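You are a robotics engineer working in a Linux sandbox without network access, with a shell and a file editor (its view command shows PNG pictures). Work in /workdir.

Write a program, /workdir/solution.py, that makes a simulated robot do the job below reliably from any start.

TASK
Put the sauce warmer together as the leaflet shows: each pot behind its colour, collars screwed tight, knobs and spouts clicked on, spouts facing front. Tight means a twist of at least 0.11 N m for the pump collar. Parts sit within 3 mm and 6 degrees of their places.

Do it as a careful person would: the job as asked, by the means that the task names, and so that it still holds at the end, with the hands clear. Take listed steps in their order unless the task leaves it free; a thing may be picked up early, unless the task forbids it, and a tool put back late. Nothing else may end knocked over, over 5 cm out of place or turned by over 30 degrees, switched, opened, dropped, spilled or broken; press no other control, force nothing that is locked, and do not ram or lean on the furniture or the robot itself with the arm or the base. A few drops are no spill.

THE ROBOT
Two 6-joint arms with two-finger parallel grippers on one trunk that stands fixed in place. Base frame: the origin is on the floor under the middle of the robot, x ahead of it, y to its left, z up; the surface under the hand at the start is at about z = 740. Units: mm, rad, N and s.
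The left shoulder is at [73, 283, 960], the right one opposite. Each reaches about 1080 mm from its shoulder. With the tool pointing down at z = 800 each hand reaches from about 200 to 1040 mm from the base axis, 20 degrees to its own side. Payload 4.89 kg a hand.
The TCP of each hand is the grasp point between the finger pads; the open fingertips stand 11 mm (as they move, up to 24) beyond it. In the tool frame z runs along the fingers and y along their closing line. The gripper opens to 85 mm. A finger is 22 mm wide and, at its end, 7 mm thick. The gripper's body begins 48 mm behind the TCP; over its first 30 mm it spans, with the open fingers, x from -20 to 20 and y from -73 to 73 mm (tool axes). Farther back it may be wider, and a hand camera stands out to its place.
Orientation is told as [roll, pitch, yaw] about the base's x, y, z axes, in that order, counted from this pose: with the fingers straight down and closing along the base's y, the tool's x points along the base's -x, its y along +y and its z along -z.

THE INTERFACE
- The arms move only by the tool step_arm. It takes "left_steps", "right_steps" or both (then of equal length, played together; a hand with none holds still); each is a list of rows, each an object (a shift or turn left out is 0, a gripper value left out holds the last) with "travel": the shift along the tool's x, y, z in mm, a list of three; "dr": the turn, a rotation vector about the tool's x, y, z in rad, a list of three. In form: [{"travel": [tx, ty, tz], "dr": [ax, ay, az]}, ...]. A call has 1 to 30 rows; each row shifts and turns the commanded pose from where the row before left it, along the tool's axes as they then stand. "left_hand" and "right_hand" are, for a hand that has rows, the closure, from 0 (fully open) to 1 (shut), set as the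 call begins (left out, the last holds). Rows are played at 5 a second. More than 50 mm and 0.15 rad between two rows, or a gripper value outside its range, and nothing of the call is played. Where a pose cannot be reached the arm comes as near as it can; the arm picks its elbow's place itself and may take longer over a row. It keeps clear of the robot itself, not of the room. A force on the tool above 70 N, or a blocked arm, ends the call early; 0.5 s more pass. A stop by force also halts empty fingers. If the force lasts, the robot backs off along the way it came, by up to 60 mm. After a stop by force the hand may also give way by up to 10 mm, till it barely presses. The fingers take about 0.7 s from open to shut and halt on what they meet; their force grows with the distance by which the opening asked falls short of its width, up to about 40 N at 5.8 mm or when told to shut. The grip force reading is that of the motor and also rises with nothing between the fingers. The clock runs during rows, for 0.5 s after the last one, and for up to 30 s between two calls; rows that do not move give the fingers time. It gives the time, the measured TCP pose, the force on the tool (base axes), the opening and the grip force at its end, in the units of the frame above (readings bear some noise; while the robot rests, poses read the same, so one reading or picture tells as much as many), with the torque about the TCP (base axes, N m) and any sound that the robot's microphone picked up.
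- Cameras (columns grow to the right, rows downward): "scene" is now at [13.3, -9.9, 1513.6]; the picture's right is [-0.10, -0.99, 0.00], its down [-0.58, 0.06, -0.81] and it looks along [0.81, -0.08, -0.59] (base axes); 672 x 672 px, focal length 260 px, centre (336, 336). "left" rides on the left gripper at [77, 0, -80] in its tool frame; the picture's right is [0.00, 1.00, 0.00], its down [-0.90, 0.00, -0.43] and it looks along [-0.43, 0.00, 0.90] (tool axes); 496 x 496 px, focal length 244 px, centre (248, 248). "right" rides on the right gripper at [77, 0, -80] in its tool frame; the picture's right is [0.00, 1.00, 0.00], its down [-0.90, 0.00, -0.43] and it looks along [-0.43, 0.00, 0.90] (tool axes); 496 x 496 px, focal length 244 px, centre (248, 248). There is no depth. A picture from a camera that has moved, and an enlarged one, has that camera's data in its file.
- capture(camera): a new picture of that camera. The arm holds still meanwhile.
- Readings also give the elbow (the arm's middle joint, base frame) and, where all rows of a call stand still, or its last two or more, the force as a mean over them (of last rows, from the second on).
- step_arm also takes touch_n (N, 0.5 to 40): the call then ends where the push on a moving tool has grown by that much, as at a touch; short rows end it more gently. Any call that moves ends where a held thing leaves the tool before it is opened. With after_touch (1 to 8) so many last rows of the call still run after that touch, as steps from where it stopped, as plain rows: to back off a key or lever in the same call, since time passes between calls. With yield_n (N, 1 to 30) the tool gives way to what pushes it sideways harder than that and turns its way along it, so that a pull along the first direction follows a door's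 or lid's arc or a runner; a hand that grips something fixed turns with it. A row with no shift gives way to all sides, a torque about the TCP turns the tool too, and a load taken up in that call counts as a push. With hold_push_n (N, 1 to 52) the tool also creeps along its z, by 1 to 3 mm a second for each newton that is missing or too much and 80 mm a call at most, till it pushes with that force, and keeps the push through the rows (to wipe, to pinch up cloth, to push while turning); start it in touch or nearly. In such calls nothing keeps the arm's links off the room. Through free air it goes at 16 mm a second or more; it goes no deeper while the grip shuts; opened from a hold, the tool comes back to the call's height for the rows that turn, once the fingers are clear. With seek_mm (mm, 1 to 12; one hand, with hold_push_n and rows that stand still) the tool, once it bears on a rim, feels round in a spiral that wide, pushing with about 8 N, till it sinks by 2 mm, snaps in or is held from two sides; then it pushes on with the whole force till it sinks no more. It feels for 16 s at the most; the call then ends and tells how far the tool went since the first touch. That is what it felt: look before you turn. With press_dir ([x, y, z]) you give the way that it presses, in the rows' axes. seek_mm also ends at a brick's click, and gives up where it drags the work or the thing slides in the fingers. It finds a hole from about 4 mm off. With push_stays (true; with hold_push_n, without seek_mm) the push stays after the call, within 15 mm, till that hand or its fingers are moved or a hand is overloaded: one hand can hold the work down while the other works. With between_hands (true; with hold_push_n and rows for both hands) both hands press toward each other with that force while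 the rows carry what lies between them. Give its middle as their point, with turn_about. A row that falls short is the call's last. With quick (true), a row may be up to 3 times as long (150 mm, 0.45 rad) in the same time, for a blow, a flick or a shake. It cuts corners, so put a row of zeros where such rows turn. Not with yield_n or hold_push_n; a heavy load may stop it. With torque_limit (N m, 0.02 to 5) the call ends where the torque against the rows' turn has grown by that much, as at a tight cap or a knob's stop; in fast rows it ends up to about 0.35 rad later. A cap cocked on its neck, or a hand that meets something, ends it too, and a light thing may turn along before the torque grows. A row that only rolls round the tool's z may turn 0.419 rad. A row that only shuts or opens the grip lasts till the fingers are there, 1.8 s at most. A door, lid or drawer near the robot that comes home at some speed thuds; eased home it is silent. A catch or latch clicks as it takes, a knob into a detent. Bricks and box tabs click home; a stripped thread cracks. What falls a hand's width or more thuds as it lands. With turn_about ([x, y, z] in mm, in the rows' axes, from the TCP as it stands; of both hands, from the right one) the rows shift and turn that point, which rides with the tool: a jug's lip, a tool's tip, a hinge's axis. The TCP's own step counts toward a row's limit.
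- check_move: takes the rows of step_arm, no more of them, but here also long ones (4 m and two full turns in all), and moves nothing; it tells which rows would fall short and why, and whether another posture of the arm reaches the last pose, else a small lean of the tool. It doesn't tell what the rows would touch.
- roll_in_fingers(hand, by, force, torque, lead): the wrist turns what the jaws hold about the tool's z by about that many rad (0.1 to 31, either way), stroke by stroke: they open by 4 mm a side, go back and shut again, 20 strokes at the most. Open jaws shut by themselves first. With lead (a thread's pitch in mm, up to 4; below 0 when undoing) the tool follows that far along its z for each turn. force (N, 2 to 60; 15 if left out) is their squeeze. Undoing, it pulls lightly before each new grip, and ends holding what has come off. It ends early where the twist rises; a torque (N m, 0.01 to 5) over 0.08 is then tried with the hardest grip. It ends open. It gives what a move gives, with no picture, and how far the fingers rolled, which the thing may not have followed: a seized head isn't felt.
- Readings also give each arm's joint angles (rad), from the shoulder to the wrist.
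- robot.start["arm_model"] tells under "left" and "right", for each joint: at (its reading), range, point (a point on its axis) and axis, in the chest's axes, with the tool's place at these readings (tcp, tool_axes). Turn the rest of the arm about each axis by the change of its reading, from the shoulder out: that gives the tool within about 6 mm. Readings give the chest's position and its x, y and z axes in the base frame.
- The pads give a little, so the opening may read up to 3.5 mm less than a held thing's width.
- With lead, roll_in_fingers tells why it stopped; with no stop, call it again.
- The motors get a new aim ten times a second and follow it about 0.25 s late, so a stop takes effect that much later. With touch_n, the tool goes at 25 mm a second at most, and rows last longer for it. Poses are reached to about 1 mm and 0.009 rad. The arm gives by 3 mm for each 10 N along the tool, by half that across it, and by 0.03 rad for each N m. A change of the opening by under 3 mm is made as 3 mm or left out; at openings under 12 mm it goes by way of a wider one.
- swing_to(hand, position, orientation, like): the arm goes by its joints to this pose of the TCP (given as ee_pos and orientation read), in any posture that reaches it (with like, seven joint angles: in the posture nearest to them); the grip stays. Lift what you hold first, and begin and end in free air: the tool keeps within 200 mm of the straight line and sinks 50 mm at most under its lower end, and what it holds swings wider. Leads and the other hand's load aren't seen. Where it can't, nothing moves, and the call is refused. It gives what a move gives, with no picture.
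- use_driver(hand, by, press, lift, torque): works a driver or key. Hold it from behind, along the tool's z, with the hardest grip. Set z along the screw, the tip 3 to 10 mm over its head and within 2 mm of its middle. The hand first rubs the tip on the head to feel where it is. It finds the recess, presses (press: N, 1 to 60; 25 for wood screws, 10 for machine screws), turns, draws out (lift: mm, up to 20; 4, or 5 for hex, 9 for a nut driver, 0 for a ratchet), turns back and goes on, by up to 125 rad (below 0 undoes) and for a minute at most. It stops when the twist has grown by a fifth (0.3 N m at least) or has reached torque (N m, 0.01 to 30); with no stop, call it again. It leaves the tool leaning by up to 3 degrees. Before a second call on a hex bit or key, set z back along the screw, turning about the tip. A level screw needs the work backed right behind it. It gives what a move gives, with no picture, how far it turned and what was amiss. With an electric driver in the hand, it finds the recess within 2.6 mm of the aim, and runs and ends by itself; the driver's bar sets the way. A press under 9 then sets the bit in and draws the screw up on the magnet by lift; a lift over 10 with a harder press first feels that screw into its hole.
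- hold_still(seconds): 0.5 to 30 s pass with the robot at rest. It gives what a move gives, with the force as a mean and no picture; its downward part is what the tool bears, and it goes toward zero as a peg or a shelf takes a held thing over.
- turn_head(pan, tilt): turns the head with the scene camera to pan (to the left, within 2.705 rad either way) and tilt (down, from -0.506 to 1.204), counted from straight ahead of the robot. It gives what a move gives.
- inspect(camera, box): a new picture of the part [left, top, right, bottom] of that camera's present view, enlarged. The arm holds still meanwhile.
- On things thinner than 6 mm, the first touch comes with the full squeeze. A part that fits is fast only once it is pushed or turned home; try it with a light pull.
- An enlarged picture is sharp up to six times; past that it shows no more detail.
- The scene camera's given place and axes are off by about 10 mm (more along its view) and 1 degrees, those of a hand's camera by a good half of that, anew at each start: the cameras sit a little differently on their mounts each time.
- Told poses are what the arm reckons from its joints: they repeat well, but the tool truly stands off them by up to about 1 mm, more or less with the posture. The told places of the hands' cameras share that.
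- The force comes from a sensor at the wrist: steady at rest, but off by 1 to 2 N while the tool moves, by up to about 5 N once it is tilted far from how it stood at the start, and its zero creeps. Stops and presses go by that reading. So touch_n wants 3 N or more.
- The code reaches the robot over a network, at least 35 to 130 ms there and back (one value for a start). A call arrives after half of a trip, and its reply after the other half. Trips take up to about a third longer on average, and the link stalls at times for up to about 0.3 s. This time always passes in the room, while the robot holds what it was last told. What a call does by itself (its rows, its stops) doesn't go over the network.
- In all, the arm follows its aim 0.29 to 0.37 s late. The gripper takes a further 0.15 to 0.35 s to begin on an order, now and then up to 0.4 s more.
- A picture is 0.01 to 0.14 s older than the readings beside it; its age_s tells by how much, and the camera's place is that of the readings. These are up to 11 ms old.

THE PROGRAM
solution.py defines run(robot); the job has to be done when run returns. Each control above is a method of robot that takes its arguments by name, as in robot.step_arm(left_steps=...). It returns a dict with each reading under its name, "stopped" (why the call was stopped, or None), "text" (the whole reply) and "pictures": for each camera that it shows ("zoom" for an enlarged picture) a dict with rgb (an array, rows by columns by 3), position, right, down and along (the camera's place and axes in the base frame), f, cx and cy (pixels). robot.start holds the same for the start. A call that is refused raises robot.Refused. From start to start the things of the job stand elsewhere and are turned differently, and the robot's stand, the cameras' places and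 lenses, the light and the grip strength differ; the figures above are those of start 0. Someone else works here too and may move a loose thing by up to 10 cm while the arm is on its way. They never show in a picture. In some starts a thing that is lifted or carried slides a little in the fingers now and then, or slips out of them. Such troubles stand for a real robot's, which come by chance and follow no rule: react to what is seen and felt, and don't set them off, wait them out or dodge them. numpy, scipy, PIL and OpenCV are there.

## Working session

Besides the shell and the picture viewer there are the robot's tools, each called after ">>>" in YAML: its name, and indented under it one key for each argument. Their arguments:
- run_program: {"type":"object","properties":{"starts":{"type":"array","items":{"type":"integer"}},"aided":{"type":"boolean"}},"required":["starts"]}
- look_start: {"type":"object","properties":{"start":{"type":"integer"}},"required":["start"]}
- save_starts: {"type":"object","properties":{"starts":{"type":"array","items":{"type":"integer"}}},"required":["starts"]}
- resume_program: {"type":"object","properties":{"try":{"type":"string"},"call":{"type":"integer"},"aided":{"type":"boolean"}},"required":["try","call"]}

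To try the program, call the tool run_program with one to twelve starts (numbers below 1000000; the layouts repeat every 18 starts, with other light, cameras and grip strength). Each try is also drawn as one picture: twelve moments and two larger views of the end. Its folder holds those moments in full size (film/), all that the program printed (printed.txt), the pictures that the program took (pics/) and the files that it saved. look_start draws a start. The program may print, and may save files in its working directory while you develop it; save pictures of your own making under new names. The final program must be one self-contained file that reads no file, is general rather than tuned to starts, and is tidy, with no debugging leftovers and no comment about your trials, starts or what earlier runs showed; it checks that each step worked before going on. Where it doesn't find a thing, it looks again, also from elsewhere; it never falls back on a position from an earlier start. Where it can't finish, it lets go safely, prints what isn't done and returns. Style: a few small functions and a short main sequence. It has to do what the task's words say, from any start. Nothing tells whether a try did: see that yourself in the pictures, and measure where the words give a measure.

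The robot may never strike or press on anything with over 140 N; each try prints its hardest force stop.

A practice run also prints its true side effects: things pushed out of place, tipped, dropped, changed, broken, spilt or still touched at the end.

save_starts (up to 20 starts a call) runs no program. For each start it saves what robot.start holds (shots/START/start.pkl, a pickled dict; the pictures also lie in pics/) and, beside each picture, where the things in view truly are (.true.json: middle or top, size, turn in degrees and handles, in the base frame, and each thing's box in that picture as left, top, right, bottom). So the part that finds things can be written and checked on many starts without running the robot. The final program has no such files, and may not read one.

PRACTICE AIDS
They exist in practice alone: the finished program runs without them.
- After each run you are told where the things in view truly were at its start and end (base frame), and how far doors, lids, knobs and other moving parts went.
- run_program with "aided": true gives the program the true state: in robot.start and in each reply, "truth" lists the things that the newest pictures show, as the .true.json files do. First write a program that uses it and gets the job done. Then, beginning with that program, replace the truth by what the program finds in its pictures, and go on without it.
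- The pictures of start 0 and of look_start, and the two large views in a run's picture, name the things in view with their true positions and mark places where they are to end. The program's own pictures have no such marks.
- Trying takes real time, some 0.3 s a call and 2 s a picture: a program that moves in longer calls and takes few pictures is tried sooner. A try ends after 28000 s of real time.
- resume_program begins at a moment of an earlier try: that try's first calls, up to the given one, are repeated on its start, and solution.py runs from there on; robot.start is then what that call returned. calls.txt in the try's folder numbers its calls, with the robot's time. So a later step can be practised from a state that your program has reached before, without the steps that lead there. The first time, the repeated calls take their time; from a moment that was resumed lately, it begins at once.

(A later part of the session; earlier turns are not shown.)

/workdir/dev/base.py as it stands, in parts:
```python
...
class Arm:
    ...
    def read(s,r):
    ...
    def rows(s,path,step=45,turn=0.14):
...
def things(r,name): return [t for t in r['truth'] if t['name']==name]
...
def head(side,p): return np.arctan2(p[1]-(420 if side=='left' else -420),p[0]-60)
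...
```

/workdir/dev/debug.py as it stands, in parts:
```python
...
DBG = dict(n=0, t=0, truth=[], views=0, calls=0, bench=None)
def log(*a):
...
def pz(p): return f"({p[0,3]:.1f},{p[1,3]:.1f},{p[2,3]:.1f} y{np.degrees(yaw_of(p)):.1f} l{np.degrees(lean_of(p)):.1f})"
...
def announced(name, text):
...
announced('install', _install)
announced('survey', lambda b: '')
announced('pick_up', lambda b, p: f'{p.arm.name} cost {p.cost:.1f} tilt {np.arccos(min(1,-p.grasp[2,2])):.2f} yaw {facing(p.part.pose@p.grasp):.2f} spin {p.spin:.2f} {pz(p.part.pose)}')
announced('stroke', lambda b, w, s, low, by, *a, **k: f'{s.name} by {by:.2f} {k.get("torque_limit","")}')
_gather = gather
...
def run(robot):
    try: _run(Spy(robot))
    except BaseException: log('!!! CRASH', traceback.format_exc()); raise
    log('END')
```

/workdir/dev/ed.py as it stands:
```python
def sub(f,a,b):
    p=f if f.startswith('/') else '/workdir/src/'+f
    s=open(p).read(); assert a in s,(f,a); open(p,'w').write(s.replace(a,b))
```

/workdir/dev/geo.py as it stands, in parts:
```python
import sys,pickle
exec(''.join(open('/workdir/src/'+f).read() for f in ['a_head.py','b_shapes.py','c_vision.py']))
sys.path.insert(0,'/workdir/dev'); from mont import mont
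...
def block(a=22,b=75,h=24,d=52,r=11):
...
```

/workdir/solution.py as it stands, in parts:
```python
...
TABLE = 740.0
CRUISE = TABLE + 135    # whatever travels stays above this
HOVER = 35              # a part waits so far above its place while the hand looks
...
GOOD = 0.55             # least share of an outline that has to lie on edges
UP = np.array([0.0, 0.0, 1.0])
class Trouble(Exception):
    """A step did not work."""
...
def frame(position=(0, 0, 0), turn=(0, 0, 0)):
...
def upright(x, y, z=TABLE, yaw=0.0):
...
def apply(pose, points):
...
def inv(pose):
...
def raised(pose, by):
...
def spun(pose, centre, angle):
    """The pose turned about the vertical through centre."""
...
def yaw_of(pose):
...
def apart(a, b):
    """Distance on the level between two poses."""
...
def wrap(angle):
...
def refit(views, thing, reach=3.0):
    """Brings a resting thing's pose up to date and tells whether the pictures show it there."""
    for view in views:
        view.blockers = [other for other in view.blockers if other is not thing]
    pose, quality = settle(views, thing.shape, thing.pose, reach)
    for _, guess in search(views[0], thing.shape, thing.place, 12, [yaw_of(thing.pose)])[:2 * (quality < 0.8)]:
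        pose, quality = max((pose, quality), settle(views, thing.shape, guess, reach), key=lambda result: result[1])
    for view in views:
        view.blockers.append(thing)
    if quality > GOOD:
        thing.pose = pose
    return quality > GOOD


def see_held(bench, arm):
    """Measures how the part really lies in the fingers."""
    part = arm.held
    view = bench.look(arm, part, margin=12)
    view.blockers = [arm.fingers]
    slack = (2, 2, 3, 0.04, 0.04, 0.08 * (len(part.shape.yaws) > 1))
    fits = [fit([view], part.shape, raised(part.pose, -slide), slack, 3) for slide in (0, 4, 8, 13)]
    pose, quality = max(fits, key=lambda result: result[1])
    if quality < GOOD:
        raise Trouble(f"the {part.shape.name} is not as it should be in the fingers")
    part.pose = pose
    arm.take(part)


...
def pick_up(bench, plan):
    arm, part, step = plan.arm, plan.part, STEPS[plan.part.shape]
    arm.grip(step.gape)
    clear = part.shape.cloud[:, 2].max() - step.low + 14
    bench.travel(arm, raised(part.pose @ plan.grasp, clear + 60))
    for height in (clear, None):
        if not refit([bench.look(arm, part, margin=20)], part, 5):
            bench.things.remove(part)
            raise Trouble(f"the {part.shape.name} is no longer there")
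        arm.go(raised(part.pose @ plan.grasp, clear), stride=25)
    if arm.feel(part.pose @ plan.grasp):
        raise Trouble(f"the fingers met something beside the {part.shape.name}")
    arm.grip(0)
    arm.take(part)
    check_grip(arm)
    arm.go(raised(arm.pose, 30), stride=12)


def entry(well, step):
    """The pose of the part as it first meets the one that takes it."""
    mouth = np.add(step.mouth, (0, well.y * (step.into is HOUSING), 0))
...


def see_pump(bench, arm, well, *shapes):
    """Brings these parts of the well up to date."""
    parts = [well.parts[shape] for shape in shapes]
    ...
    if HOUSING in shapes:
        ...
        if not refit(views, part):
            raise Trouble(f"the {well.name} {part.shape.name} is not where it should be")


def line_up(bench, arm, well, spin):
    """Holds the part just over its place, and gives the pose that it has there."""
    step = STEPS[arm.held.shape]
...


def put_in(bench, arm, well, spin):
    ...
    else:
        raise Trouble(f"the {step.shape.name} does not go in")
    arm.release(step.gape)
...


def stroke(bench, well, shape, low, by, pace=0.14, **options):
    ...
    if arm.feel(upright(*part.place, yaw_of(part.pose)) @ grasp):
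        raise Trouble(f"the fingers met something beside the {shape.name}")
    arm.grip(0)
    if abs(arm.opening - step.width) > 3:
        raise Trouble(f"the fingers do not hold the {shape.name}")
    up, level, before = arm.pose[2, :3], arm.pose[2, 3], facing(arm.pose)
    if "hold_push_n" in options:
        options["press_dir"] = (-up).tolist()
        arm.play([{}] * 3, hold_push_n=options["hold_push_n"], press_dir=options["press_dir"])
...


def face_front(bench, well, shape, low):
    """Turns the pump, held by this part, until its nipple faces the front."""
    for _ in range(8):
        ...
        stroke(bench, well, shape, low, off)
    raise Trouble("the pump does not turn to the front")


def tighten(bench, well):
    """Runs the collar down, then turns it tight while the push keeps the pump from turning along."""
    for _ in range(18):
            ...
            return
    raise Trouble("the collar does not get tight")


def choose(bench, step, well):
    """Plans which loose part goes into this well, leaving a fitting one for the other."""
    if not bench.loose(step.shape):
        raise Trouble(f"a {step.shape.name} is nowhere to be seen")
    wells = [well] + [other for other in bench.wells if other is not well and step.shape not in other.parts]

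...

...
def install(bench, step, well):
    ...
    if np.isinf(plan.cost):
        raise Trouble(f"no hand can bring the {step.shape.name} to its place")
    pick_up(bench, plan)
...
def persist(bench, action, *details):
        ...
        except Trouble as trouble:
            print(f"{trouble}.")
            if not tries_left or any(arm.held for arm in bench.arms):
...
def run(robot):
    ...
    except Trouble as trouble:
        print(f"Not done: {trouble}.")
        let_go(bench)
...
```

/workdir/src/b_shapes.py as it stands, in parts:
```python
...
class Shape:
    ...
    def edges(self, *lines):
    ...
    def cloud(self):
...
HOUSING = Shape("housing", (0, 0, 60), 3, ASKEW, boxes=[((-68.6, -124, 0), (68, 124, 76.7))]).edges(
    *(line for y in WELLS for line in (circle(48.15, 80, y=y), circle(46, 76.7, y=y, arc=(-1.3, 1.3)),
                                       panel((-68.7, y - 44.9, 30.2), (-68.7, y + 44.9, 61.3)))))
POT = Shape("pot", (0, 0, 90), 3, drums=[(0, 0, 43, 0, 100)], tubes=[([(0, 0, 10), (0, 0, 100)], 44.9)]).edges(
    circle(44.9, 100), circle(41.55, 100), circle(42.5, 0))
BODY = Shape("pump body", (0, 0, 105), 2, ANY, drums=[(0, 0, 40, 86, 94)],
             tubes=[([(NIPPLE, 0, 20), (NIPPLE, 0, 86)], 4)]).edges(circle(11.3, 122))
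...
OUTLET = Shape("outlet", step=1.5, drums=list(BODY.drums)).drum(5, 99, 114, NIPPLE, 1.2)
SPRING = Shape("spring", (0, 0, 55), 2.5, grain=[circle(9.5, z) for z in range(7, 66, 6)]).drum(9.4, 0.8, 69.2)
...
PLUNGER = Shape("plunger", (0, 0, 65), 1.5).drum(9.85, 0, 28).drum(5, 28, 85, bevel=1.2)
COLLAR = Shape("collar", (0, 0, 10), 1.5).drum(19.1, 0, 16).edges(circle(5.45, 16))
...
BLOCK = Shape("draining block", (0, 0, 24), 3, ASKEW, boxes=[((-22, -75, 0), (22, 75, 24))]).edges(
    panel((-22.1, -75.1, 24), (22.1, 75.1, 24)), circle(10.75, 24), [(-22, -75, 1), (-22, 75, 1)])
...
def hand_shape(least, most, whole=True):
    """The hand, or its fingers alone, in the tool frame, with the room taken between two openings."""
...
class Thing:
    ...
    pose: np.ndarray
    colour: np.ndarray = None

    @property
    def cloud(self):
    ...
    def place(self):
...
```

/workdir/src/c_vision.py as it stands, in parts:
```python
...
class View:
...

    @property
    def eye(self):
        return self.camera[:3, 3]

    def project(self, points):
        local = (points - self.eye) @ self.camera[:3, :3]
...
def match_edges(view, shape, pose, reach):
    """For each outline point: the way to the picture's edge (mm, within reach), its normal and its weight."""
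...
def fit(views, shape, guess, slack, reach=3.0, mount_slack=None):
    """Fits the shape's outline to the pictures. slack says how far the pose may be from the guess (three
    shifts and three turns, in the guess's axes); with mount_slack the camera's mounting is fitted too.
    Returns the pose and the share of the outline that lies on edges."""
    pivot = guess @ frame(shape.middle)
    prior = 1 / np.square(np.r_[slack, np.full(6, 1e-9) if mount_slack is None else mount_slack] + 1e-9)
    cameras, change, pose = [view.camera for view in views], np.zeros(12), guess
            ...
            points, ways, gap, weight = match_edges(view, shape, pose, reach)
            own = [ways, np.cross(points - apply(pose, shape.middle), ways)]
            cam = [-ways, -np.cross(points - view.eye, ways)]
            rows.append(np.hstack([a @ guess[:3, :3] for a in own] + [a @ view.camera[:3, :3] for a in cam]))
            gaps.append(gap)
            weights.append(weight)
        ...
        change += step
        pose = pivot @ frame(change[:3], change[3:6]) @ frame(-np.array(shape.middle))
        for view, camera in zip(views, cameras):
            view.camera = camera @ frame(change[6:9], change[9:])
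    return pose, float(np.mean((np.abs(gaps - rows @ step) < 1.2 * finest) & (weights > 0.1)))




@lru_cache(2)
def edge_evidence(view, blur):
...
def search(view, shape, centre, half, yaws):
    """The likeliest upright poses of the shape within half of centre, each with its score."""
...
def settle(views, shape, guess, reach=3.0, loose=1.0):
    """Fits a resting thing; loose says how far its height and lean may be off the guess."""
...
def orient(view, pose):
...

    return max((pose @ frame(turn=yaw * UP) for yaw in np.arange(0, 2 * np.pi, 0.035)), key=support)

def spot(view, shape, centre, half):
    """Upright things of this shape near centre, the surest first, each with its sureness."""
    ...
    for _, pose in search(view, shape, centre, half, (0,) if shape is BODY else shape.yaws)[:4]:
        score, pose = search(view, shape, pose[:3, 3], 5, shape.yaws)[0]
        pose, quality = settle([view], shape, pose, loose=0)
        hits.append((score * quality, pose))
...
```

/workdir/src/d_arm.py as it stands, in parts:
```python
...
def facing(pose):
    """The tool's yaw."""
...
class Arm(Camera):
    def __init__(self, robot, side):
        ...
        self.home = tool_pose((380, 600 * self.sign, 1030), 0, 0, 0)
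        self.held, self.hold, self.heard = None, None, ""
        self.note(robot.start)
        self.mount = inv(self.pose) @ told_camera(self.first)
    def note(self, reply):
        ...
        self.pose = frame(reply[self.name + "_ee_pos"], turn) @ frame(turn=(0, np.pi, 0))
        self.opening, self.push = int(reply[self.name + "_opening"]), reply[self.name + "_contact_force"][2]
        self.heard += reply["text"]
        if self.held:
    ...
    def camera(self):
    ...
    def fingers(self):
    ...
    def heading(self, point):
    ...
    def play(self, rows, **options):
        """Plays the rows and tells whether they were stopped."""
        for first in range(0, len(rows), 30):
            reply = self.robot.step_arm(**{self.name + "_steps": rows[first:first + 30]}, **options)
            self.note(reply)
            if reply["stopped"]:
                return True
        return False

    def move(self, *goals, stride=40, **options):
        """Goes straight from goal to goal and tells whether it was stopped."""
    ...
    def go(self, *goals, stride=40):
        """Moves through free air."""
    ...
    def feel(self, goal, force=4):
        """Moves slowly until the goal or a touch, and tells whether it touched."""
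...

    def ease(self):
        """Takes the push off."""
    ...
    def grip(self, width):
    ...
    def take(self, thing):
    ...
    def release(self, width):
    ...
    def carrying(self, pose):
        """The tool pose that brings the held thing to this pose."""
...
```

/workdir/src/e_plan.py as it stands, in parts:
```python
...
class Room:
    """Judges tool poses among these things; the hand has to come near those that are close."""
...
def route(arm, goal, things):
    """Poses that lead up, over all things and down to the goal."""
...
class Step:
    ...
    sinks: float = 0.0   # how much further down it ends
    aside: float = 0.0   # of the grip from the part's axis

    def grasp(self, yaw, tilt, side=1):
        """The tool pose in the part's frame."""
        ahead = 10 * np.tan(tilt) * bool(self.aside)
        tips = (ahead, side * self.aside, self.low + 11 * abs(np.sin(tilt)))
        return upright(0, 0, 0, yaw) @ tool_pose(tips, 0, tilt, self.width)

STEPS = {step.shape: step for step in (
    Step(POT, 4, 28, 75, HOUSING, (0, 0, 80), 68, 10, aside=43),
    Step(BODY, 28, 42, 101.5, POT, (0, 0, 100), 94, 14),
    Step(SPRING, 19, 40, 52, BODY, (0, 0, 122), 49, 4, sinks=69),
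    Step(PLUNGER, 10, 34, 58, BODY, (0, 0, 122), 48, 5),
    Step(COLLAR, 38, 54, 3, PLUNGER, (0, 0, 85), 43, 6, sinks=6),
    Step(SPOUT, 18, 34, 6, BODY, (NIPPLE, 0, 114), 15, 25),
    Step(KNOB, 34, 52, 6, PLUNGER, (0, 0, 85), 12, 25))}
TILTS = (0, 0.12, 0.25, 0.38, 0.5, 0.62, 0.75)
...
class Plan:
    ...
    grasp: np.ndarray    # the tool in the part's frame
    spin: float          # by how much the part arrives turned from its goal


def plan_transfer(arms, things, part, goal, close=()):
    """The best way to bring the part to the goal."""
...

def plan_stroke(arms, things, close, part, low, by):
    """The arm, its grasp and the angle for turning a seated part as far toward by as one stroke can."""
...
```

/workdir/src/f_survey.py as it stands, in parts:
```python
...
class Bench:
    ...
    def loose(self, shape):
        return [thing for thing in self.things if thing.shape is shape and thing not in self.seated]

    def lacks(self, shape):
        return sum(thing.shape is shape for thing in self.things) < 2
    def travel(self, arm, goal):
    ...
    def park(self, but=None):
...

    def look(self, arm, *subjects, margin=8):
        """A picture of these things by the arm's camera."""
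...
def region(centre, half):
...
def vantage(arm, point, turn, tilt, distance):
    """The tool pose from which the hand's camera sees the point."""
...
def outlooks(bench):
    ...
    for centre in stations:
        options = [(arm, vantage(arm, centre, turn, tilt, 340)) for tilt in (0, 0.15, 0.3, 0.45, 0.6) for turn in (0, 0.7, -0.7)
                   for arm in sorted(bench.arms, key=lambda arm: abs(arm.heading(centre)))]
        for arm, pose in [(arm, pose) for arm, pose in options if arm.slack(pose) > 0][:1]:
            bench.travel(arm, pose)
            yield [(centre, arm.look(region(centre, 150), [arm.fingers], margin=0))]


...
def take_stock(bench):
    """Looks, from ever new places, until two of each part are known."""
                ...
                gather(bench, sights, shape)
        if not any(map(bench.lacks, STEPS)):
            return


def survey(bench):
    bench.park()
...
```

```bash
cd /workdir; cp -r src dev/src_013; cat > /tmp/e.py <<'EOF'
exec(open('/workdir/dev/ed.py').read())
# ---- vision
sub('c_vision.py','''    """Fits the shape's outline to the pictures. slack says how far the pose may be from the guess (three
    shifts and three turns, in the guess's axes); with mount_slack the camera's mounting is fitted too.
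    Returns the pose and the share of the outline that lies on edges."""
    pivot = guess @ frame(shape.middle)
''','''    """Fits the shape's outline to the pictures. slack says how far the pose may be from the guess (three
    shifts and three turns); with mount_slack the camera's mounting is fitted too.
    Returns the pose and the share of the outline that lies on edges."""
    pivot = frame(apply(guess, shape.middle))
''')
sub('c_vision.py','''            own = [ways, np.cross(points - apply(pose, shape.middle), ways)]
            cam = [-ways, -np.cross(points - view.eye, ways)]
            rows.append(np.hstack([a @ guess[:3, :3] for a in own] + [a @ view.camera[:3, :3] for a in cam]))
''','''            own = [ways, np.cross(points - apply(pose, shape.middle), ways)]
            mount = [-a @ view.camera[:3, :3] for a in (ways, np.cross(points - view.eye, ways))]
            rows.append(np.hstack(own + mount))
''')
sub('c_vision.py','''frame(change[:3], change[3:6]) @ frame(-np.array(shape.middle))''','''frame(change[:3], change[3:6]) @ inv(pivot) @ guess''')
sub('c_vision.py','''        score, pose = search(view, shape, pose[:3, 3], 5, shape.yaws)[0]
        pose, quality''','''        score, pose = search(view, shape, pose[:3, 3], 5, shape.yaws)[0]
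        pose, quality''')
sub('c_vision.py','''    return max((pose @ frame(turn=yaw * UP) for yaw in np.arange(0, 2 * np.pi, 0.035)), key=support)''',
'''    return max((pose @ frame(turn=yaw * UP) for yaw in np.arange(0, 2 * np.pi, 0.035)), key=support)''')
sub('c_vision.py','''found.

''' if 0 else '''> 0.1)))




@lru''','''> 0.1)))


@lru''')
# ---- arm
sub('d_arm.py','''        self.held, self.hold, self.heard = None, None, ""
''','''        self.held, self.hold, self.plan, self.heard = None, None, None, ""
''')
sub('d_arm.py','''        self.opening, self.push = int(reply[self.name + "_opening"]), reply[self.name + "_contact_force"][2]
''','''        self.opening = int(reply[self.name + "_opening"])
        self.push, self.twist = reply[self.name + "_contact_force"][2], reply[self.name + "_moment"][2]
''')
sub('d_arm.py','''            reply = self.robot.step_arm(**{self.name + "_steps": rows[first:first + 30]}, **options)
''','''            try:
                reply = self.robot.step_arm(**{self.name + "_steps": rows[first:first + 30]}, **options)
            except self.robot.Refused as refusal:
                raise Trouble(f"a move was refused ({refusal})") from None
''')
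sub('d_arm.py','''    def ease(self):''','''    def press(self, force, way=0.0):
        """Pushes down until the force is reached; way is how far the work may sink meanwhile."""
        self.move(raised(self.pose, -way - 0.65 * force), stride=1.5, touch_n=force)

    def ease(self):''')
# ---- plan
sub('e_plan.py','''    aside: float = 0.0   # of the grip from the part's axis

    def grasp(self, yaw, tilt, side=1):
        """The tool pose in the part's frame."""
        ahead = 10 * np.tan(tilt) * bool(self.aside)
''','''    aside: float = 0.0   # of the grip from the part's axis
    ledge: float = 0.0   # height at which fingertips can press a part that clicks on

    def grasp(self, yaw, tilt, side=1, ahead=0.0):
        """The tool pose in the part's frame."""
        ahead += 10 * np.tan(tilt) * bool(self.aside)
''')
sub('e_plan.py','''114), 15, 25),''','''114), 15, 25, ledge=20),''')
sub('e_plan.py','''85), 12, 25))}''','''85), 12, 25, ledge=26))}''')
sub('e_plan.py','''def plan_stroke(''','''def plan_press(arms, things, close, part):
    """The arm and its pose for pressing on the part with the fingertips."""
    step = replace(STEPS[part.shape], low=STEPS[part.shape].ledge + 3, width=10)
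    room, hand = Room([thing for thing in things if thing is not part], close), hand_shape(0, 22)
    poses = [(arm, part.pose @ step.grasp(0, tilt, ahead=min(8, 60 * tilt))) for arm, tilt in product(arms, TILTS)]
    return min(poses, key=lambda pair: room.cost(*pair, hand, 45))


def plan_stroke(''')
# ---- survey
sub('f_survey.py','''    def lacks(self, shape):''','''    @property
    def carrier(self):
        return next((arm for arm in self.arms if arm.held), None)

    def lacks(self, shape):''')
sub('f_survey.py','''    def look(self, arm, *subjects, margin=8):''','''    def visit(self, point, distance):
        """Brings the camera of a free hand over the point, and gives that arm."""
        arms = sorted((arm for arm in self.arms if not arm.held), key=lambda arm: apart(arm.pose, frame(point)))
        poses = [(arm, vantage(arm, point, turn, tilt, distance))
                 for tilt, turn, arm in product((0, 0.15, 0.3, 0.45, 0.6), (0, 0.6, -0.6), arms)]
        arm, pose = max(poses, key=lambda pair: min(pair[0].slack(pair[1]), 10))
        self.park(but=arm)
        arm.go(*route(arm, pose, self.things)[:-1])
        return arm

    def look(self, arm, *subjects, margin=8):''')
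sub('f_survey.py','''        options = [(arm, vantage(arm, centre, turn, tilt, 340)) for tilt in (0, 0.15, 0.3, 0.45, 0.6) for turn in (0, 0.7, -0.7)
                   for arm in sorted(bench.arms, key=lambda arm: abs(arm.heading(centre)))]
        for arm, pose in [(arm, pose) for arm, pose in options if arm.slack(pose) > 0][:1]:
            bench.travel(arm, pose)
            yield [(centre, arm.look(region(centre, 150), [arm.fingers], margin=0))]
''','''        arm = bench.visit(centre, 340)
        yield [(centre, arm.look(region(centre, 150), [arm.fingers], margin=0))]
''')
sub('f_survey.py','''        if not any(map(bench.lacks, STEPS)):
            return
''','''        if not any(map(bench.lacks, STEPS)):
            return
    bench.phantoms.clear()
''')
sub('f_survey.py','''def survey(bench):''','''def review(bench):
    """Follows the housing if it has moved, and forgets the loose things that are not seen in their places."""
    bench.park()
    housing, was = bench.housing, bench.housing.pose
    view = bench.head.look(region(housing.place, 230), bench.seated)
    if not refit([view], housing):
        housing.pose = spot(view, HOUSING, np.r_[housing.place[:2], TABLE], 120)[0][1]
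    for part in set(bench.seated) - {housing}:
        part.pose = housing.pose @ inv(was) @ part.pose
    for shape in (BLOCK, *STEPS):
        for thing in bench.loose(shape):
            if not refit([bench.head.look(thing.cloud, bench.things, 20)], thing):
                bench.things.remove(thing)


def survey(bench):''')
sub('f_survey.py','''        return [thing for thing in self.things if thing.shape is shape and thing not in self.seated]''',
'''        taken = self.seated + [arm.held for arm in self.arms]
        return [thing for thing in self.things if thing.shape is shape and thing not in taken]''')
EOF
python3 /tmp/e.py
cat > src/g_work.py <<'EOF'


# ---------------------------------------------------------------- fetching and fitting the parts

def refit(views, thing, reach=3.0):
    """Brings a resting thing's pose up to date and tells whether the pictures show it there."""
    for view in views:
        view.blockers = [other for other in view.blockers if other is not thing]
    pose, quality = settle(views, thing.shape, thing.pose, reach)
    for _, guess in search(views[0], thing.shape, thing.place, 12, [yaw_of(thing.pose)])[:2 * (quality < 0.8)]:
        pose, quality = max((pose, quality), settle(views, thing.shape, guess, reach), key=lambda result: result[1])
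    for view in views:
        view.blockers.append(thing)
    if quality > GOOD:
        thing.pose = pose
    return quality > GOOD


def confirm(bench, view, part):
    """Brings the part's pose up to date; a loose one that the picture does not show is forgotten."""
    if not refit([view], part, 5):
        if part not in bench.seated:
            bench.things.remove(part)
            bench.phantoms.append(part)
        raise Trouble(f"the {part.shape.name} is not where it was")


def see_nipple(bench, body):
    """Finds out which way the pump body is turned."""
    view = bench.look(bench.visit(body.place + 100 * UP, 200), body)
    confirm(bench, view, body)
    body.pose = orient(view, body.pose)
    confirm(bench, view, body)


def see_held(bench, arm):
    """Measures how the part really lies in the fingers."""
    part = arm.held
    view = bench.look(arm, part, margin=12)
    view.blockers = [arm.fingers]
    slack = (2, 2, 3, 0.04, 0.04, 0.08 * (len(part.shape.yaws) > 1))
    fits = [fit([view], part.shape, raised(part.pose, -slide), slack, 3) for slide in (0, 4, 8, 13)]
    pose, quality = max(fits, key=lambda result: result[1])
    if quality < GOOD:
        raise Trouble(f"the {part.shape.name} is not as it should be in the fingers")
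    part.pose = pose
    arm.take(part)


def gripped(arm):
    return -3 < arm.opening - STEPS[arm.held.shape].width < 9


def check_grip(arm):
    if not gripped(arm):
        raise Trouble(f"the fingers do not hold the {arm.held.shape.name}")


def pick_up(bench, plan):
    arm, part, step = plan.arm, plan.part, STEPS[plan.part.shape]
    arm.grip(step.gape)
    clear = part.shape.cloud[:, 2].max() - step.low + 14
    bench.travel(arm, raised(part.pose @ plan.grasp, clear + 60))
    for _ in range(2):
        confirm(bench, bench.look(arm, part, margin=20), part)
        arm.go(raised(part.pose @ plan.grasp, clear), stride=25)
    if arm.feel(part.pose @ plan.grasp):
        raise Trouble(f"the fingers met something beside the {part.shape.name}")
    arm.plan, plan.origin = plan, part.pose
    arm.take(part)
    arm.grip(0)
    check_grip(arm)
    arm.go(raised(arm.pose, 30), stride=12)


def set_down(bench, arm, pose):
    """Stands the held part on the table or in its block."""
    step = STEPS[arm.held.shape]
    bench.travel(arm, arm.carrying(raised(pose, 40)))
    arm.feel(arm.carrying(raised(pose, -3)))
    arm.release(step.gape)
    arm.go(raised(arm.pose, 60), stride=20)


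def entry(well, step):
    """The pose of the part as it first meets the one that takes it."""
    mouth = np.add(step.mouth, (0, well.y * (step.into is HOUSING), 0))
    return upright(*apply(well.parts[step.into].pose, mouth), yaw_of(well.parts[HOUSING].pose))


def see_pump(bench, arm, well, *shapes):
    """Brings these parts of the well up to date."""
    parts = [well.parts[shape] for shape in shapes]
    views = [bench.look(arm, *parts)]
    if HOUSING in shapes:
        views.append(bench.head.look(bench.housing.cloud, views[0].blockers))
    for part in parts:
        if not refit(views, part):
            raise Trouble(f"the {well.name} {part.shape.name} is not where it should be")


def line_up(bench, arm, well):
    """Holds the part just over its place, and gives the pose that it has there."""
    step, spin = STEPS[arm.held.shape], frame(turn=arm.plan.spin * UP)
    bench.travel(arm, arm.carrying(raised(entry(well, step), HOVER) @ spin))
    check_grip(arm)
    see_held(bench, arm)
    see_pump(bench, arm, well, *{PLUNGER: (BODY, PLUNGER)}.get(step.into, (step.into,)))
    start = entry(well, step) @ spin
    arm.go(arm.carrying(raised(start, 12)), stride=12)
    arm.go(arm.carrying(raised(start, 5)), stride=12)
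    return start


def put_in(bench, arm, well):
    part, step = arm.held, STEPS[arm.held.shape]
    for _ in range(3):
        start = line_up(bench, arm, well)
        end = raised(start, -step.depth)
        if step.shape is COLLAR:
            end[:2, 3] = well.parts[BODY].place[:2]
        arm.heard = ""
        arm.feel(arm.carrying(raised(end, -2 * (step.shape is not SPRING))))
        check_grip(arm)
        if start[2, 3] - part.place[2] > 4 and step.push > 4:
            arm.press(step.push, part.place[2] - end[2, 3])
        if part.place[2] - end[2, 3] < 2.5:
            break
        arm.go(arm.carrying(raised(start, HOVER)), stride=10)
    else:
        raise Trouble(f"the {step.shape.name} does not go in")
    arm.release(step.gape)
    part.pose = raised(end, -step.sinks * (step.shape is SPRING))
    part.clicked = "snap" in arm.heard
    well.parts[step.shape] = part
    arm.go(raised(arm.pose, 60), stride=20)
    if step.shape is not SPRING:
        see_pump(bench, arm, well, step.shape)


def press_home(bench, well, part):
    """Presses a spout or knob with the fingertips until it clicks."""
    part.pose = upright(*part.place, yaw_of(bench.housing.pose))
    arm, pose = plan_press(bench.arms, bench.things, well.parts.values(), part)
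    arm.grip(22)
    bench.travel(arm, raised(pose, 35))
    arm.feel(pose)
    arm.grip(0)
    arm.heard = ""
    arm.press(34, 5)
    arm.release(22)
    arm.go(raised(arm.pose, 50), stride=20)
    part.clicked = "snap" in arm.heard
    if not part.clicked:
        raise Trouble(f"the {well.name} {part.shape.name} does not click")


def stroke(bench, well, shape, low, by, pace=0.14, push=0, limit=0.3):
    """Turns a seated part by up to this angle. Gives the angle turned and the twist that the hand met."""
    part, step, body = well.parts[shape], STEPS[shape], well.parts[BODY]
    part.pose = upright(*part.place, yaw_of(part.pose))
    arm, grasp, angle = plan_stroke(bench.arms, bench.things, well.parts.values(), part, low + body.place[2] - part.place[2], by)
    arm.grip(step.gape)
    bench.travel(arm, raised(part.pose @ grasp, 45))
    see_pump(bench, arm, well, *{BODY, shape})
    if arm.feel(upright(*part.place, yaw_of(part.pose)) @ grasp):
        raise Trouble(f"the fingers met something beside the {shape.name}")
    arm.grip(0)
    if abs(arm.opening - step.width) > 3:
        raise Trouble(f"the fingers do not hold the {shape.name}")
    up, before, options = arm.pose[2, :3], facing(arm.pose), {}
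    if push:
        options = {"hold_push_n": push, "press_dir": (-up).tolist()}
        arm.play([{}] * 3, **options)
    count, rest = int(np.ceil(abs(angle) / pace)), arm.twist
    pivot = apply(inv(arm.pose), np.r_[part.place[:2], arm.pose[2, 3]])
    stopped = arm.play([{"dr": (up * angle / count).tolist()}] * count, turn_about=pivot.tolist(), torque_limit=limit, **options)
    angle, twist = facing(arm.pose) - before, limit if stopped else abs(arm.twist - rest)
    arm.release(step.gape)
    if push:
        part.pose[2, 3] = max(part.place[2] + angle / np.pi, body.place[2] + 110)
    else:
        body.pose = spun(body.pose, body.place, angle)
    arm.go(raised(arm.pose, 50), stride=20)
    return twist


def face_front(bench, well, shape, low):
    """Turns the pump, held by this part, until its nipple faces the front."""
    for _ in range(8):
        see_nipple(bench, well.parts[BODY])
        off = wrap(yaw_of(bench.housing.pose) - yaw_of(well.parts[BODY].pose))
        if abs(off) < 0.03:
            return
        stroke(bench, well, shape, low, off)
    raise Trouble("the pump does not turn to the front")


def tighten(bench, well):
    """Runs the collar down, then turns it tight while the push keeps the pump from turning along."""
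    for _ in range(18):
        if (stroke(bench, well, COLLAR, 117, -5, push=8, limit=0.085) >= 0.085
                and stroke(bench, well, COLLAR, 112, -0.6, 0.03, push=17, limit=0.23) > 0.16):
            return
    raise Trouble("the collar does not get tight")


def choose(bench, step, well):
    """Plans which loose part goes into this well, leaving a fitting one for the other."""
    if not bench.loose(step.shape):
        raise Trouble(f"a {step.shape.name} is nowhere to be seen")
    wells = [well] + [other for other in bench.wells if other is not well and step.shape not in other.parts]

    def transfer(part, into):
        goal = raised(entry(into, step), -step.depth)
        return plan_transfer(bench.arms, bench.things, part, goal, into.parts.values())

    def cost(plans):
        if step.shape is POT:
            return sum(np.square(plan.part.colour - into.colour).sum() for plan, into in zip(plans, wells))
        return sum(min(plan.cost, 100) for plan in plans)

    return min((list(map(transfer, parts, wells)) for parts in permutations(bench.loose(step.shape))), key=cost)[0]


def fetch(bench, step, well):
    if bench.lacks(step.shape):
        take_stock(bench)
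    plan = choose(bench, step, well)
    if step.shape is BODY:
        see_nipple(bench, plan.part)
        plan = choose(bench, step, well)
    if np.isinf(plan.cost):
        raise Trouble(f"no hand can bring the {step.shape.name} to its place")
    pick_up(bench, plan)


def install(bench, step, well):
    if step.shape not in well.parts:
        if not bench.carrier:
            fetch(bench, step, well)
        put_in(bench, bench.carrier, well)
    if step.shape is BODY:
        face_front(bench, well, BODY, 101.5)
    if step.shape is COLLAR:
        tighten(bench, well)
        face_front(bench, well, COLLAR, 112)
    if step.ledge and not well.parts[step.shape].clicked:
        press_home(bench, well, well.parts[step.shape])


def back_off(bench):
    """Takes the hands off the work, and forgets a part that they have lost."""
    for arm in bench.arms:
        if arm.held and not gripped(arm):
            bench.things.remove(arm.held)
            arm.held = None
        if not arm.held and arm.push > -99:
            arm.release(max(arm.opening, min(arm.opening + 16, 54)))
        arm.move(raised(arm.pose, 50 * (arm.pose[2, 3] < CRUISE + 100)), stride=12)


def persist(bench, action, *details):
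    for tries in range(6):
        try:
            if tries:
                back_off(bench)
            if tries > 1 and bench.carrier:
                set_down(bench, bench.carrier, bench.carrier.plan.origin)
            if tries and action is not survey:
                review(bench)
                take_stock(bench)
            return action(bench, *details)
        except Trouble as trouble:
            print(f"{trouble}.")
    raise Trouble("it has been tried often enough")


def run(robot):
    bench = Bench(robot)
    try:
        persist(bench, survey)
        for step, well in product(STEPS.values(), bench.wells):
            persist(bench, install, step, well)
    except Trouble as trouble:
        print(f"Not done: {trouble}.")
        back_off(bench)
    bench.park()
EOF
cat > /tmp/e.py <<'EOF'
exec(open('/workdir/dev/ed.py').read())
sub('b_shapes.py','''    colour: np.ndarray = None
''','''    colour: np.ndarray = None
    clicked: bool = False
''')
sub('e_plan.py','''    spin: float          # by how much the part arrives turned from its goal
''','''    spin: float          # by how much the part arrives turned from its goal
    origin: np.ndarray = None
''')
sub('g_work.py',' and arm.push > -99','')
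sub('/workdir/dev/debug.py','''k.get("torque_limit","")''','''k.get("limit","")''')
sub('/workdir/dev/debug.py','''announced('survey', lambda b: '')''','''for _n in ('survey', 'review', 'back_off', 'press_home', 'set_down', 'see_nipple', 'take_stock'): announced(_n, lambda *a: '')
def dump_truth(tag):
    for t in DBG['truth']: log('   TRUTH', tag, t['name'], t['centre'], t['foot_top_z'], 'y', t['yaw'], 'l', t['tilt'])
_review = review
def review(bench):
    DBG['reviews'] = DBG.get('reviews', 0) + 1
    if DBG['reviews'] > DBG.get('most', 7): raise SystemError('enough')
    bench.park(); r = bench.head.robot.capture(camera='scene'); dump_truth('review'); _review(bench)
_orient = orient
def orient(view, pose):
    r = _orient(view, pose); _, _, g, w = match_edges(view, OUTLET, r, 1.0); log('  orient', pz(r), f'turned {np.degrees(wrap(yaw_of(r)-yaw_of(pose))):.0f} support {np.sum(np.sqrt(w) * np.exp(-g ** 2)):.0f} of {len(g)}'); return r''')
sub('/workdir/dev/debug.py','''    log('END')''','''    r = DBG['bench'].head.robot.capture(camera='scene'); dump_truth('end'); log('END')''')
EOF
python3 /tmp/e.py; dev/build.sh; cat dev/t2.py; python3 -m pyflakes solution.py 2>&1 | head
```

```text
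1262 solution.py
exec(open('/workdir/dev/lib.py').read())
class Rb: pass
def truth_things(tr):
    out=[];seen=set()
    for t in tr:
        key=(t['name'],tuple(t['centre']))
        if key in seen: continue
        seen.add(key); x,y,_=t['centre']; yaw=np.radians(t['yaw']+90); n=t['name']; z=t['foot_top_z'][0]
        sh=[s for k,s in dict(housing=HOUSING,pot=POT,body=BODY,spring=SPRING,plunger=PLUNGER,collar=COLLAR,spout=SPOUT,knob=KNOB,block=BLOCK).items() if k in n]
        if not sh: continue
        p=upright(x,y,z,yaw)
        if sh[0] is SPOUT: p=p@frame((25.5,0,0))
        if sh[0] is BLOCK: continue
        out.append(Thing(sh[0],p,n))
        if sh[0] is SPOUT: out.append(Thing(BLOCK,upright(x,y,740,yaw)@frame((25.5,-52*np.sign(y),0))))
    return out
def layout(s):
    tr=[]
    for f in glob.glob(f'/workdir/shots/{s}/pics/*.true.json'):
        j=json.load(open(f)); tr+=j['things'] if isinstance(j,dict) else j
    r=Rb(); r.start=pickle.load(open(f'/workdir/shots/{s}/start.pkl','rb'))
    th=truth_things(tr); H=[t for t in th if t.shape is HOUSING][0]
    th.append(Thing(LEAFLET,upright(H.place[0]+(146 if s not in(4,8,10,16,17) else 165),H.place[1]-10)))
    return r,th,H
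if __name__=='__main__':
  for s in map(int,sys.argv[1:]):
    r,th,H=layout(s); arms=[Arm(r,'left'),Arm(r,'right')]; seated=[{HOUSING:Thing(HOUSING,H.pose@frame((0,y,0)))} for y in WELLS]; out=[]
    for shape,step in STEPS.items():
        for w in (0,1):
            loose=[t for t in th if t.shape is shape and t not in seated[0].values()]
            if shape is POT: loose=[t for t in loose if ('brown' in t.colour)==(w==0)]
            if not loose: out.append(shape.name[:3]+'?'); continue
            goal=upright(*(apply(seated[w][step.into].pose,step.mouth)-step.depth*UP),yaw_of(H.pose))
            p=min((plan_transfer(arms,th,t,goal,step.depth+HOVER) for t in loose),key=lambda p:p.cost)
            out.append(f"{shape.name[-4:]}:{p.arm.name[0]}{np.arccos(-p.grasp[2,2]):.1f}/{p.cost:.1f}"+(f"@{p.spin:.1f}" if shape is BODY and abs(p.spin)>.01 else ''))
            p.part.pose=raised(goal,-step.sinks); seated[w][shape]=p.part
    print(s,*out)
python3.13: No module named pyflakes
```

>>> run_program:
  starts: [0,4,17,2]
  aided: true

```text
start 0: the program ran to its end; ended at 953 s after 475 calls; force stops 0; side effects: none; picture: runs/014_start0/film.png
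truly, at the start (base frame, mm): sauce warmer housing middle [811.0, 67.0, 780.0], turned -93.0 degrees; brown sauce pot middle [838.0, -174.0, 790.0], turned -8.0 degrees; pump body middle [955.0, 479.0, 801.0], turned -169.0 degrees; pump spring middle [782.0, 273.0, 775.0], turned 81.0 degrees; plunger middle [729.0, 293.0, 786.0], turned -93.0 degrees; orange sauce pot middle [895.0, 273.0, 790.0], turned -92.0 degrees; pump body middle [987.0, -325.0, 801.0], turned -73.0 degrees; pump spring middle [825.0, -324.0, 775.0], turned 171.0 degrees; plunger middle [732.0, -180.0, 786.0], turned -100.0 degrees; pump collar middle [692.0, 165.0, 748.0], turned -90.0 degrees; spout middle [706.0, 346.0, 785.0], turned -93.0 degrees; pump knob middle [628.0, 160.0, 753.0], turned -137.0 degrees; pump collar middle [644.0, 38.0, 748.0], turned -68.0 degrees; spout middle [698.0, -227.0, 785.0], turned -100.0 degrees; pump knob middle [695.0, -46.0, 753.0], turned -79.0 degrees; draining block middle [732.0, -180.0, 768.0], turned -100.0 degrees
truly, at the end (base frame, mm): sauce warmer housing middle [811.0, 67.0, 780.0], turned -93.0 degrees; brown sauce pot middle [816.0, 126.0, 802.0], turned 4.0 degrees; pump body middle [816.0, 125.0, 819.0], turned -93.0 degrees; pump spring middle [816.0, 124.0, 797.0], turned 87.0 degrees; plunger middle [817.0, 125.0, 874.0], turned -108.0 degrees; orange sauce pot middle [809.0, 7.0, 802.0], turned -115.0 degrees; pump body middle [809.0, 7.0, 819.0], turned -95.0 degrees; plunger middle [809.0, 7.0, 874.0], turned -94.0 degrees; pump collar middle [809.0, 7.0, 876.0], turned -79.0 degrees; spout middle [757.0, 128.0, 878.0], turned -92.0 degrees; pump knob middle [817.0, 125.0, 918.0], turned -125.0 degrees; pump collar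 middle [816.0, 125.0, 876.0], turned -56.0 degrees; spout middle [749.0, 11.0, 878.0], turned -94.0 degrees; pump knob middle [809.0, 7.0, 918.0], turned -82.0 degrees

start 4: the program ran to its end; ended at 1254 s after 658 calls; force stops 0; side effects: none; picture: runs/014_start4/film.png
truly, at the start (base frame, mm): sauce warmer housing middle [804.0, 62.0, 780.0], turned -87.0 degrees; brown sauce pot middle [882.0, -134.0, 790.0], turned -82.0 degrees; pump body middle [844.0, 465.0, 801.0], turned -55.0 degrees; pump spring middle [936.0, 145.0, 775.0], turned -168.0 degrees; plunger middle [731.0, 310.0, 786.0], turned -83.0 degrees; orange sauce pot middle [892.0, 264.0, 790.0], turned -110.0 degrees; pump body middle [886.0, -303.0, 801.0], turned 85.0 degrees; pump spring middle [909.0, -412.0, 775.0], turned 102.0 degrees; plunger middle [783.0, -252.0, 786.0], turned -89.0 degrees; pump collar middle [671.0, 149.0, 748.0], turned -85.0 degrees; spout middle [699.0, 359.0, 785.0], turned -83.0 degrees; pump knob middle [645.0, 211.0, 753.0], turned -74.0 degrees; pump collar middle [658.0, -59.0, 748.0], turned -85.0 degrees; spout middle [758.0, -305.0, 785.0], turned -89.0 degrees; pump knob middle [632.0, 16.0, 753.0], turned 143.0 degrees; draining block middle [731.0, 310.0, 768.0], turned -83.0 degrees
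truly, at the end (base frame, mm): sauce warmer housing middle [804.0, 62.0, 780.0], turned -87.0 degrees; brown sauce pot middle [801.0, 121.0, 802.0], turned -76.0 degrees; pump body middle [800.0, 120.0, 819.0], turned -86.0 degrees; pump spring middle [801.0, 119.0, 797.0], turned -147.0 degrees; plunger middle [800.0, 120.0, 874.0], turned -101.0 degrees; orange sauce pot middle [808.0, 1.0, 802.0], turned -137.0 degrees; pump body middle [808.0, 0.0, 819.0], turned -87.0 degrees; plunger middle [808.0, 0.0, 874.0], turned -87.0 degrees; pump collar middle [808.0, 0.0, 876.0], turned -83.0 degrees; spout middle [741.0, 115.0, 878.0], turned -85.0 degrees; pump knob middle [645.0, 211.0, 753.0], turned -74.0 degrees; pump collar middle [800.0, 120.0, 876.0], turned -80.0 degrees; spout middle [751.0, -301.0, 780.0], turned -98.0 degrees; pump knob middle [632.0, 16.0, 753.0], turned 143.0 degrees
the arm did not get where it was sent.
the arm did not get where it was sent.
the spout is not where it was.
the spout is not where it was.
the spout is not where it was.
the spout is not where it was.
the spout is not where it was.
Not done: it has been tried often enough.

start 17: the program ran to its end; ended at 1004 s after 592 calls; force stops 0; side effects: warmer spring is still touched; picture: runs/014_start17/film.png
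truly, at the start (base frame, mm): sauce warmer housing middle [857.0, 148.0, 780.0], turned -94.0 degrees; brown sauce pot middle [889.0, -77.0, 790.0], turned -119.0 degrees; pump body middle [892.0, 563.0, 801.0], turned 60.0 degrees; pump spring middle [962.0, 88.0, 775.0], turned 148.0 degrees; plunger middle [841.0, 387.0, 786.0], turned -90.0 degrees; orange sauce pot middle [932.0, 355.0, 790.0], turned -90.0 degrees; pump body middle [936.0, -276.0, 801.0], turned -81.0 degrees; pump spring middle [1017.0, -78.0, 775.0], turned -44.0 degrees; plunger middle [764.0, -145.0, 786.0], turned -102.0 degrees; pump collar middle [691.0, 165.0, 748.0], turned -75.0 degrees; spout middle [816.0, 439.0, 785.0], turned -90.0 degrees; pump knob middle [718.0, 279.0, 753.0], turned -116.0 degrees; pump collar middle [690.0, 64.0, 748.0], turned -76.0 degrees; spout middle [728.0, -190.0, 785.0], turned -102.0 degrees; pump knob middle [689.0, -6.0, 753.0], turned -77.0 degrees; draining block middle [841.0, 387.0, 768.0], turned -90.0 degrees
truly, at the end (base frame, mm): sauce warmer housing middle [857.0, 148.0, 780.0], turned -94.0 degrees; brown sauce pot middle [860.0, 208.0, 802.0], turned -106.0 degrees; pump body middle [859.0, 207.0, 819.0], turned -94.0 degrees; pump spring middle [962.0, 88.0, 775.0], turned 148.0 degrees; plunger middle [841.0, 387.0, 786.0], turned -90.0 degrees; orange sauce pot middle [852.0, 88.0, 802.0], turned -80.0 degrees; pump body middle [852.0, 88.0, 819.0], turned -94.0 degrees; pump spring middle [364.0, -600.0, 1017.0], turned -62.0 degrees; plunger middle [764.0, -145.0, 786.0], turned -102.0 degrees; pump collar middle [691.0, 165.0, 748.0], turned -75.0 degrees; spout middle [816.0, 439.0, 785.0], turned -90.0 degrees; pump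 knob middle [718.0, 279.0, 753.0], turned -116.0 degrees; pump collar middle [690.0, 64.0, 748.0], turned -76.0 degrees; spout middle [728.0, -190.0, 785.0], turned -102.0 degrees; pump knob middle [689.0, -6.0, 753.0], turned -77.0 degrees
the spring does not go in.
the spring does not go in.
the spring does not go in.
the spring does not go in.
the spring does not go in.
the spring does not go in.
Not done: it has been tried often enough.

start 2: the program ran to its end; ended at 976 s after 487 calls; force stops 0; side effects: none; picture: runs/014_start2/film.png
truly, at the start (base frame, mm): sauce warmer housing middle [808.0, 70.0, 780.0], turned -89.0 degrees; brown sauce pot middle [894.0, -138.0, 790.0], turned -91.0 degrees; pump body middle [890.0, 508.0, 801.0], turned 148.0 degrees; pump spring middle [696.0, 259.0, 775.0], turned 17.0 degrees; plunger middle [775.0, 321.0, 786.0], turned -72.0 degrees; orange sauce pot middle [900.0, 326.0, 790.0], turned -98.0 degrees; pump body middle [968.0, -256.0, 801.0], turned 172.0 degrees; pump spring middle [612.0, -82.0, 775.0], turned -117.0 degrees; plunger middle [746.0, -159.0, 786.0], turned -97.0 degrees; pump collar middle [701.0, 74.0, 748.0], turned -93.0 degrees; spout middle [735.0, 363.0, 785.0], turned -72.0 degrees; pump knob middle [633.0, 205.0, 753.0], turned 11.0 degrees; pump collar middle [648.0, 4.0, 748.0], turned -100.0 degrees; spout middle [715.0, -208.0, 785.0], turned -97.0 degrees; pump knob middle [671.0, -63.0, 753.0], turned -119.0 degrees; draining block middle [775.0, 321.0, 768.0], turned -72.0 degrees
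truly, at the end (base frame, mm): sauce warmer housing middle [808.0, 70.0, 780.0], turned -89.0 degrees; brown sauce pot middle [808.0, 129.0, 802.0], turned -109.0 degrees; pump body middle [808.0, 129.0, 819.0], turned -89.0 degrees; pump spring middle [807.0, 130.0, 797.0], turned 22.0 degrees; plunger middle [808.0, 129.0, 874.0], turned -90.0 degrees; orange sauce pot middle [810.0, 10.0, 802.0], turned -128.0 degrees; pump body middle [811.0, 10.0, 819.0], turned -90.0 degrees; pump spring middle [811.0, 11.0, 797.0], turned -120.0 degrees; plunger middle [811.0, 10.0, 874.0], turned -91.0 degrees; pump collar middle [811.0, 10.0, 876.0], turned -123.0 degrees; spout middle [748.0, 128.0, 878.0], turned -89.0 degrees; pump knob middle [808.0, 129.0, 918.0], turned 11.0 degrees; pump collar middle [808.0, 129.0, 876.0], turned -100.0 degrees; spout middle [751.0, 10.0, 878.0], turned -90.0 degrees; pump knob middle [811.0, 10.0, 918.0], turned -118.0 degrees
the knob is not where it was.
```

```bash
cd /workdir; for r in 014_start0 014_start2 014_start4 014_start17; do echo == $r; grep -E 'TROUBLE|CRASH|press_home|heard|left the' runs/$r/log.txt | cut -c1-200 | head -16; done
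```

```text
== 014_start0
[399|823]    . l 13 touch=25 [782.5, 127.2, 883.8] F [-4.3, 1.3, 24.9] M -0.05 w 17.5 heard: snap
[427|867]    . r 13 touch=25 [774.2, 9.5, 884.1] F [-3.4, -2.3, 24.4] M -0.02 w 18.0 heard: snap
[448|905]    . l 13 touch=25 [816.2, 125.1, 933.5] F [-1.1, 0.0, 3.1] M 0.0 w 33.5 heard: snap; stopped in row 13 (left hand): TOUCH
[469|942]    . r 13 touch=25 [803.7, 4.7, 934.6] F [-1.1, -0.4, 25.1] M -0.01 w 33.5 heard: snap
== 014_start2
[396|827]    . l 13 touch=25 [773.8, 128.3, 887.2] F [-1.4, 1.0, 3.1] M 0.02 w 18.1 heard: snap; stopped in row 12 (left hand): TOUCH
[417|864]    . r 14 touch=25 [776.1, 10.4, 887.6] F [-3.5, -0.7, 2.8] M 0.0 w 18.1 heard: snap; stopped in row 12 (right hand): TOUCH
[426|882] !!! TROUBLE the knob is not where it was
[460|926]    . l 13 touch=25 [807.4, 128.2, 934.3] F [-2.3, 0.8, 3.6] M 0.02 w 33.5 heard: snap; stopped in row 13 (left hand): TOUCH
[481|964]    . r 13 touch=25 [809.5, 8.3, 934.1] F [-1.2, -0.6, 25.1] M 0.01 w 33.5 heard: snap
== 014_start4
[162|336]    . r 19 [906.0, -411.9, 949.2] F [0.1, 0.0, -0.3] M -0.03 w 0.0 stopped in row 4 (right hand): the held thing left the tool
[162|336] !!! TROUBLE the arm did not get where it was sent
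[435|906]    . l 13 touch=25 [767.3, 118.1, 880.3] F [-1.0, 1.6, 19.3] M -0.06 w 17.6 heard: snap
[449|933]    . r 4 [784.8, -304.0, 824.1] F [0.6, 0.1, 0.0] M -0.02 w 0.0 stopped in row 4 (right hand): the held thing left the tool
[449|933] !!! TROUBLE the arm did not get where it was sent
[471|952] !!! TROUBLE the spout is not where it was
[511|1022] !!! TROUBLE the spout is not where it was
[567|1115] !!! TROUBLE the spout is not where it was
[623|1207] !!! TROUBLE the spout is not where it was
[652|1243] !!! TROUBLE the spout is not where it was
== 014_start17
[190|383] !!! TROUBLE the spring does not go in
[255|476] !!! TROUBLE the spring does not go in
[338|604] !!! TROUBLE the spring does not go in
[421|734] !!! TROUBLE the spring does not go in
[504|864] !!! TROUBLE the spring does not go in
[587|995] !!! TROUBLE the spring does not go in
```

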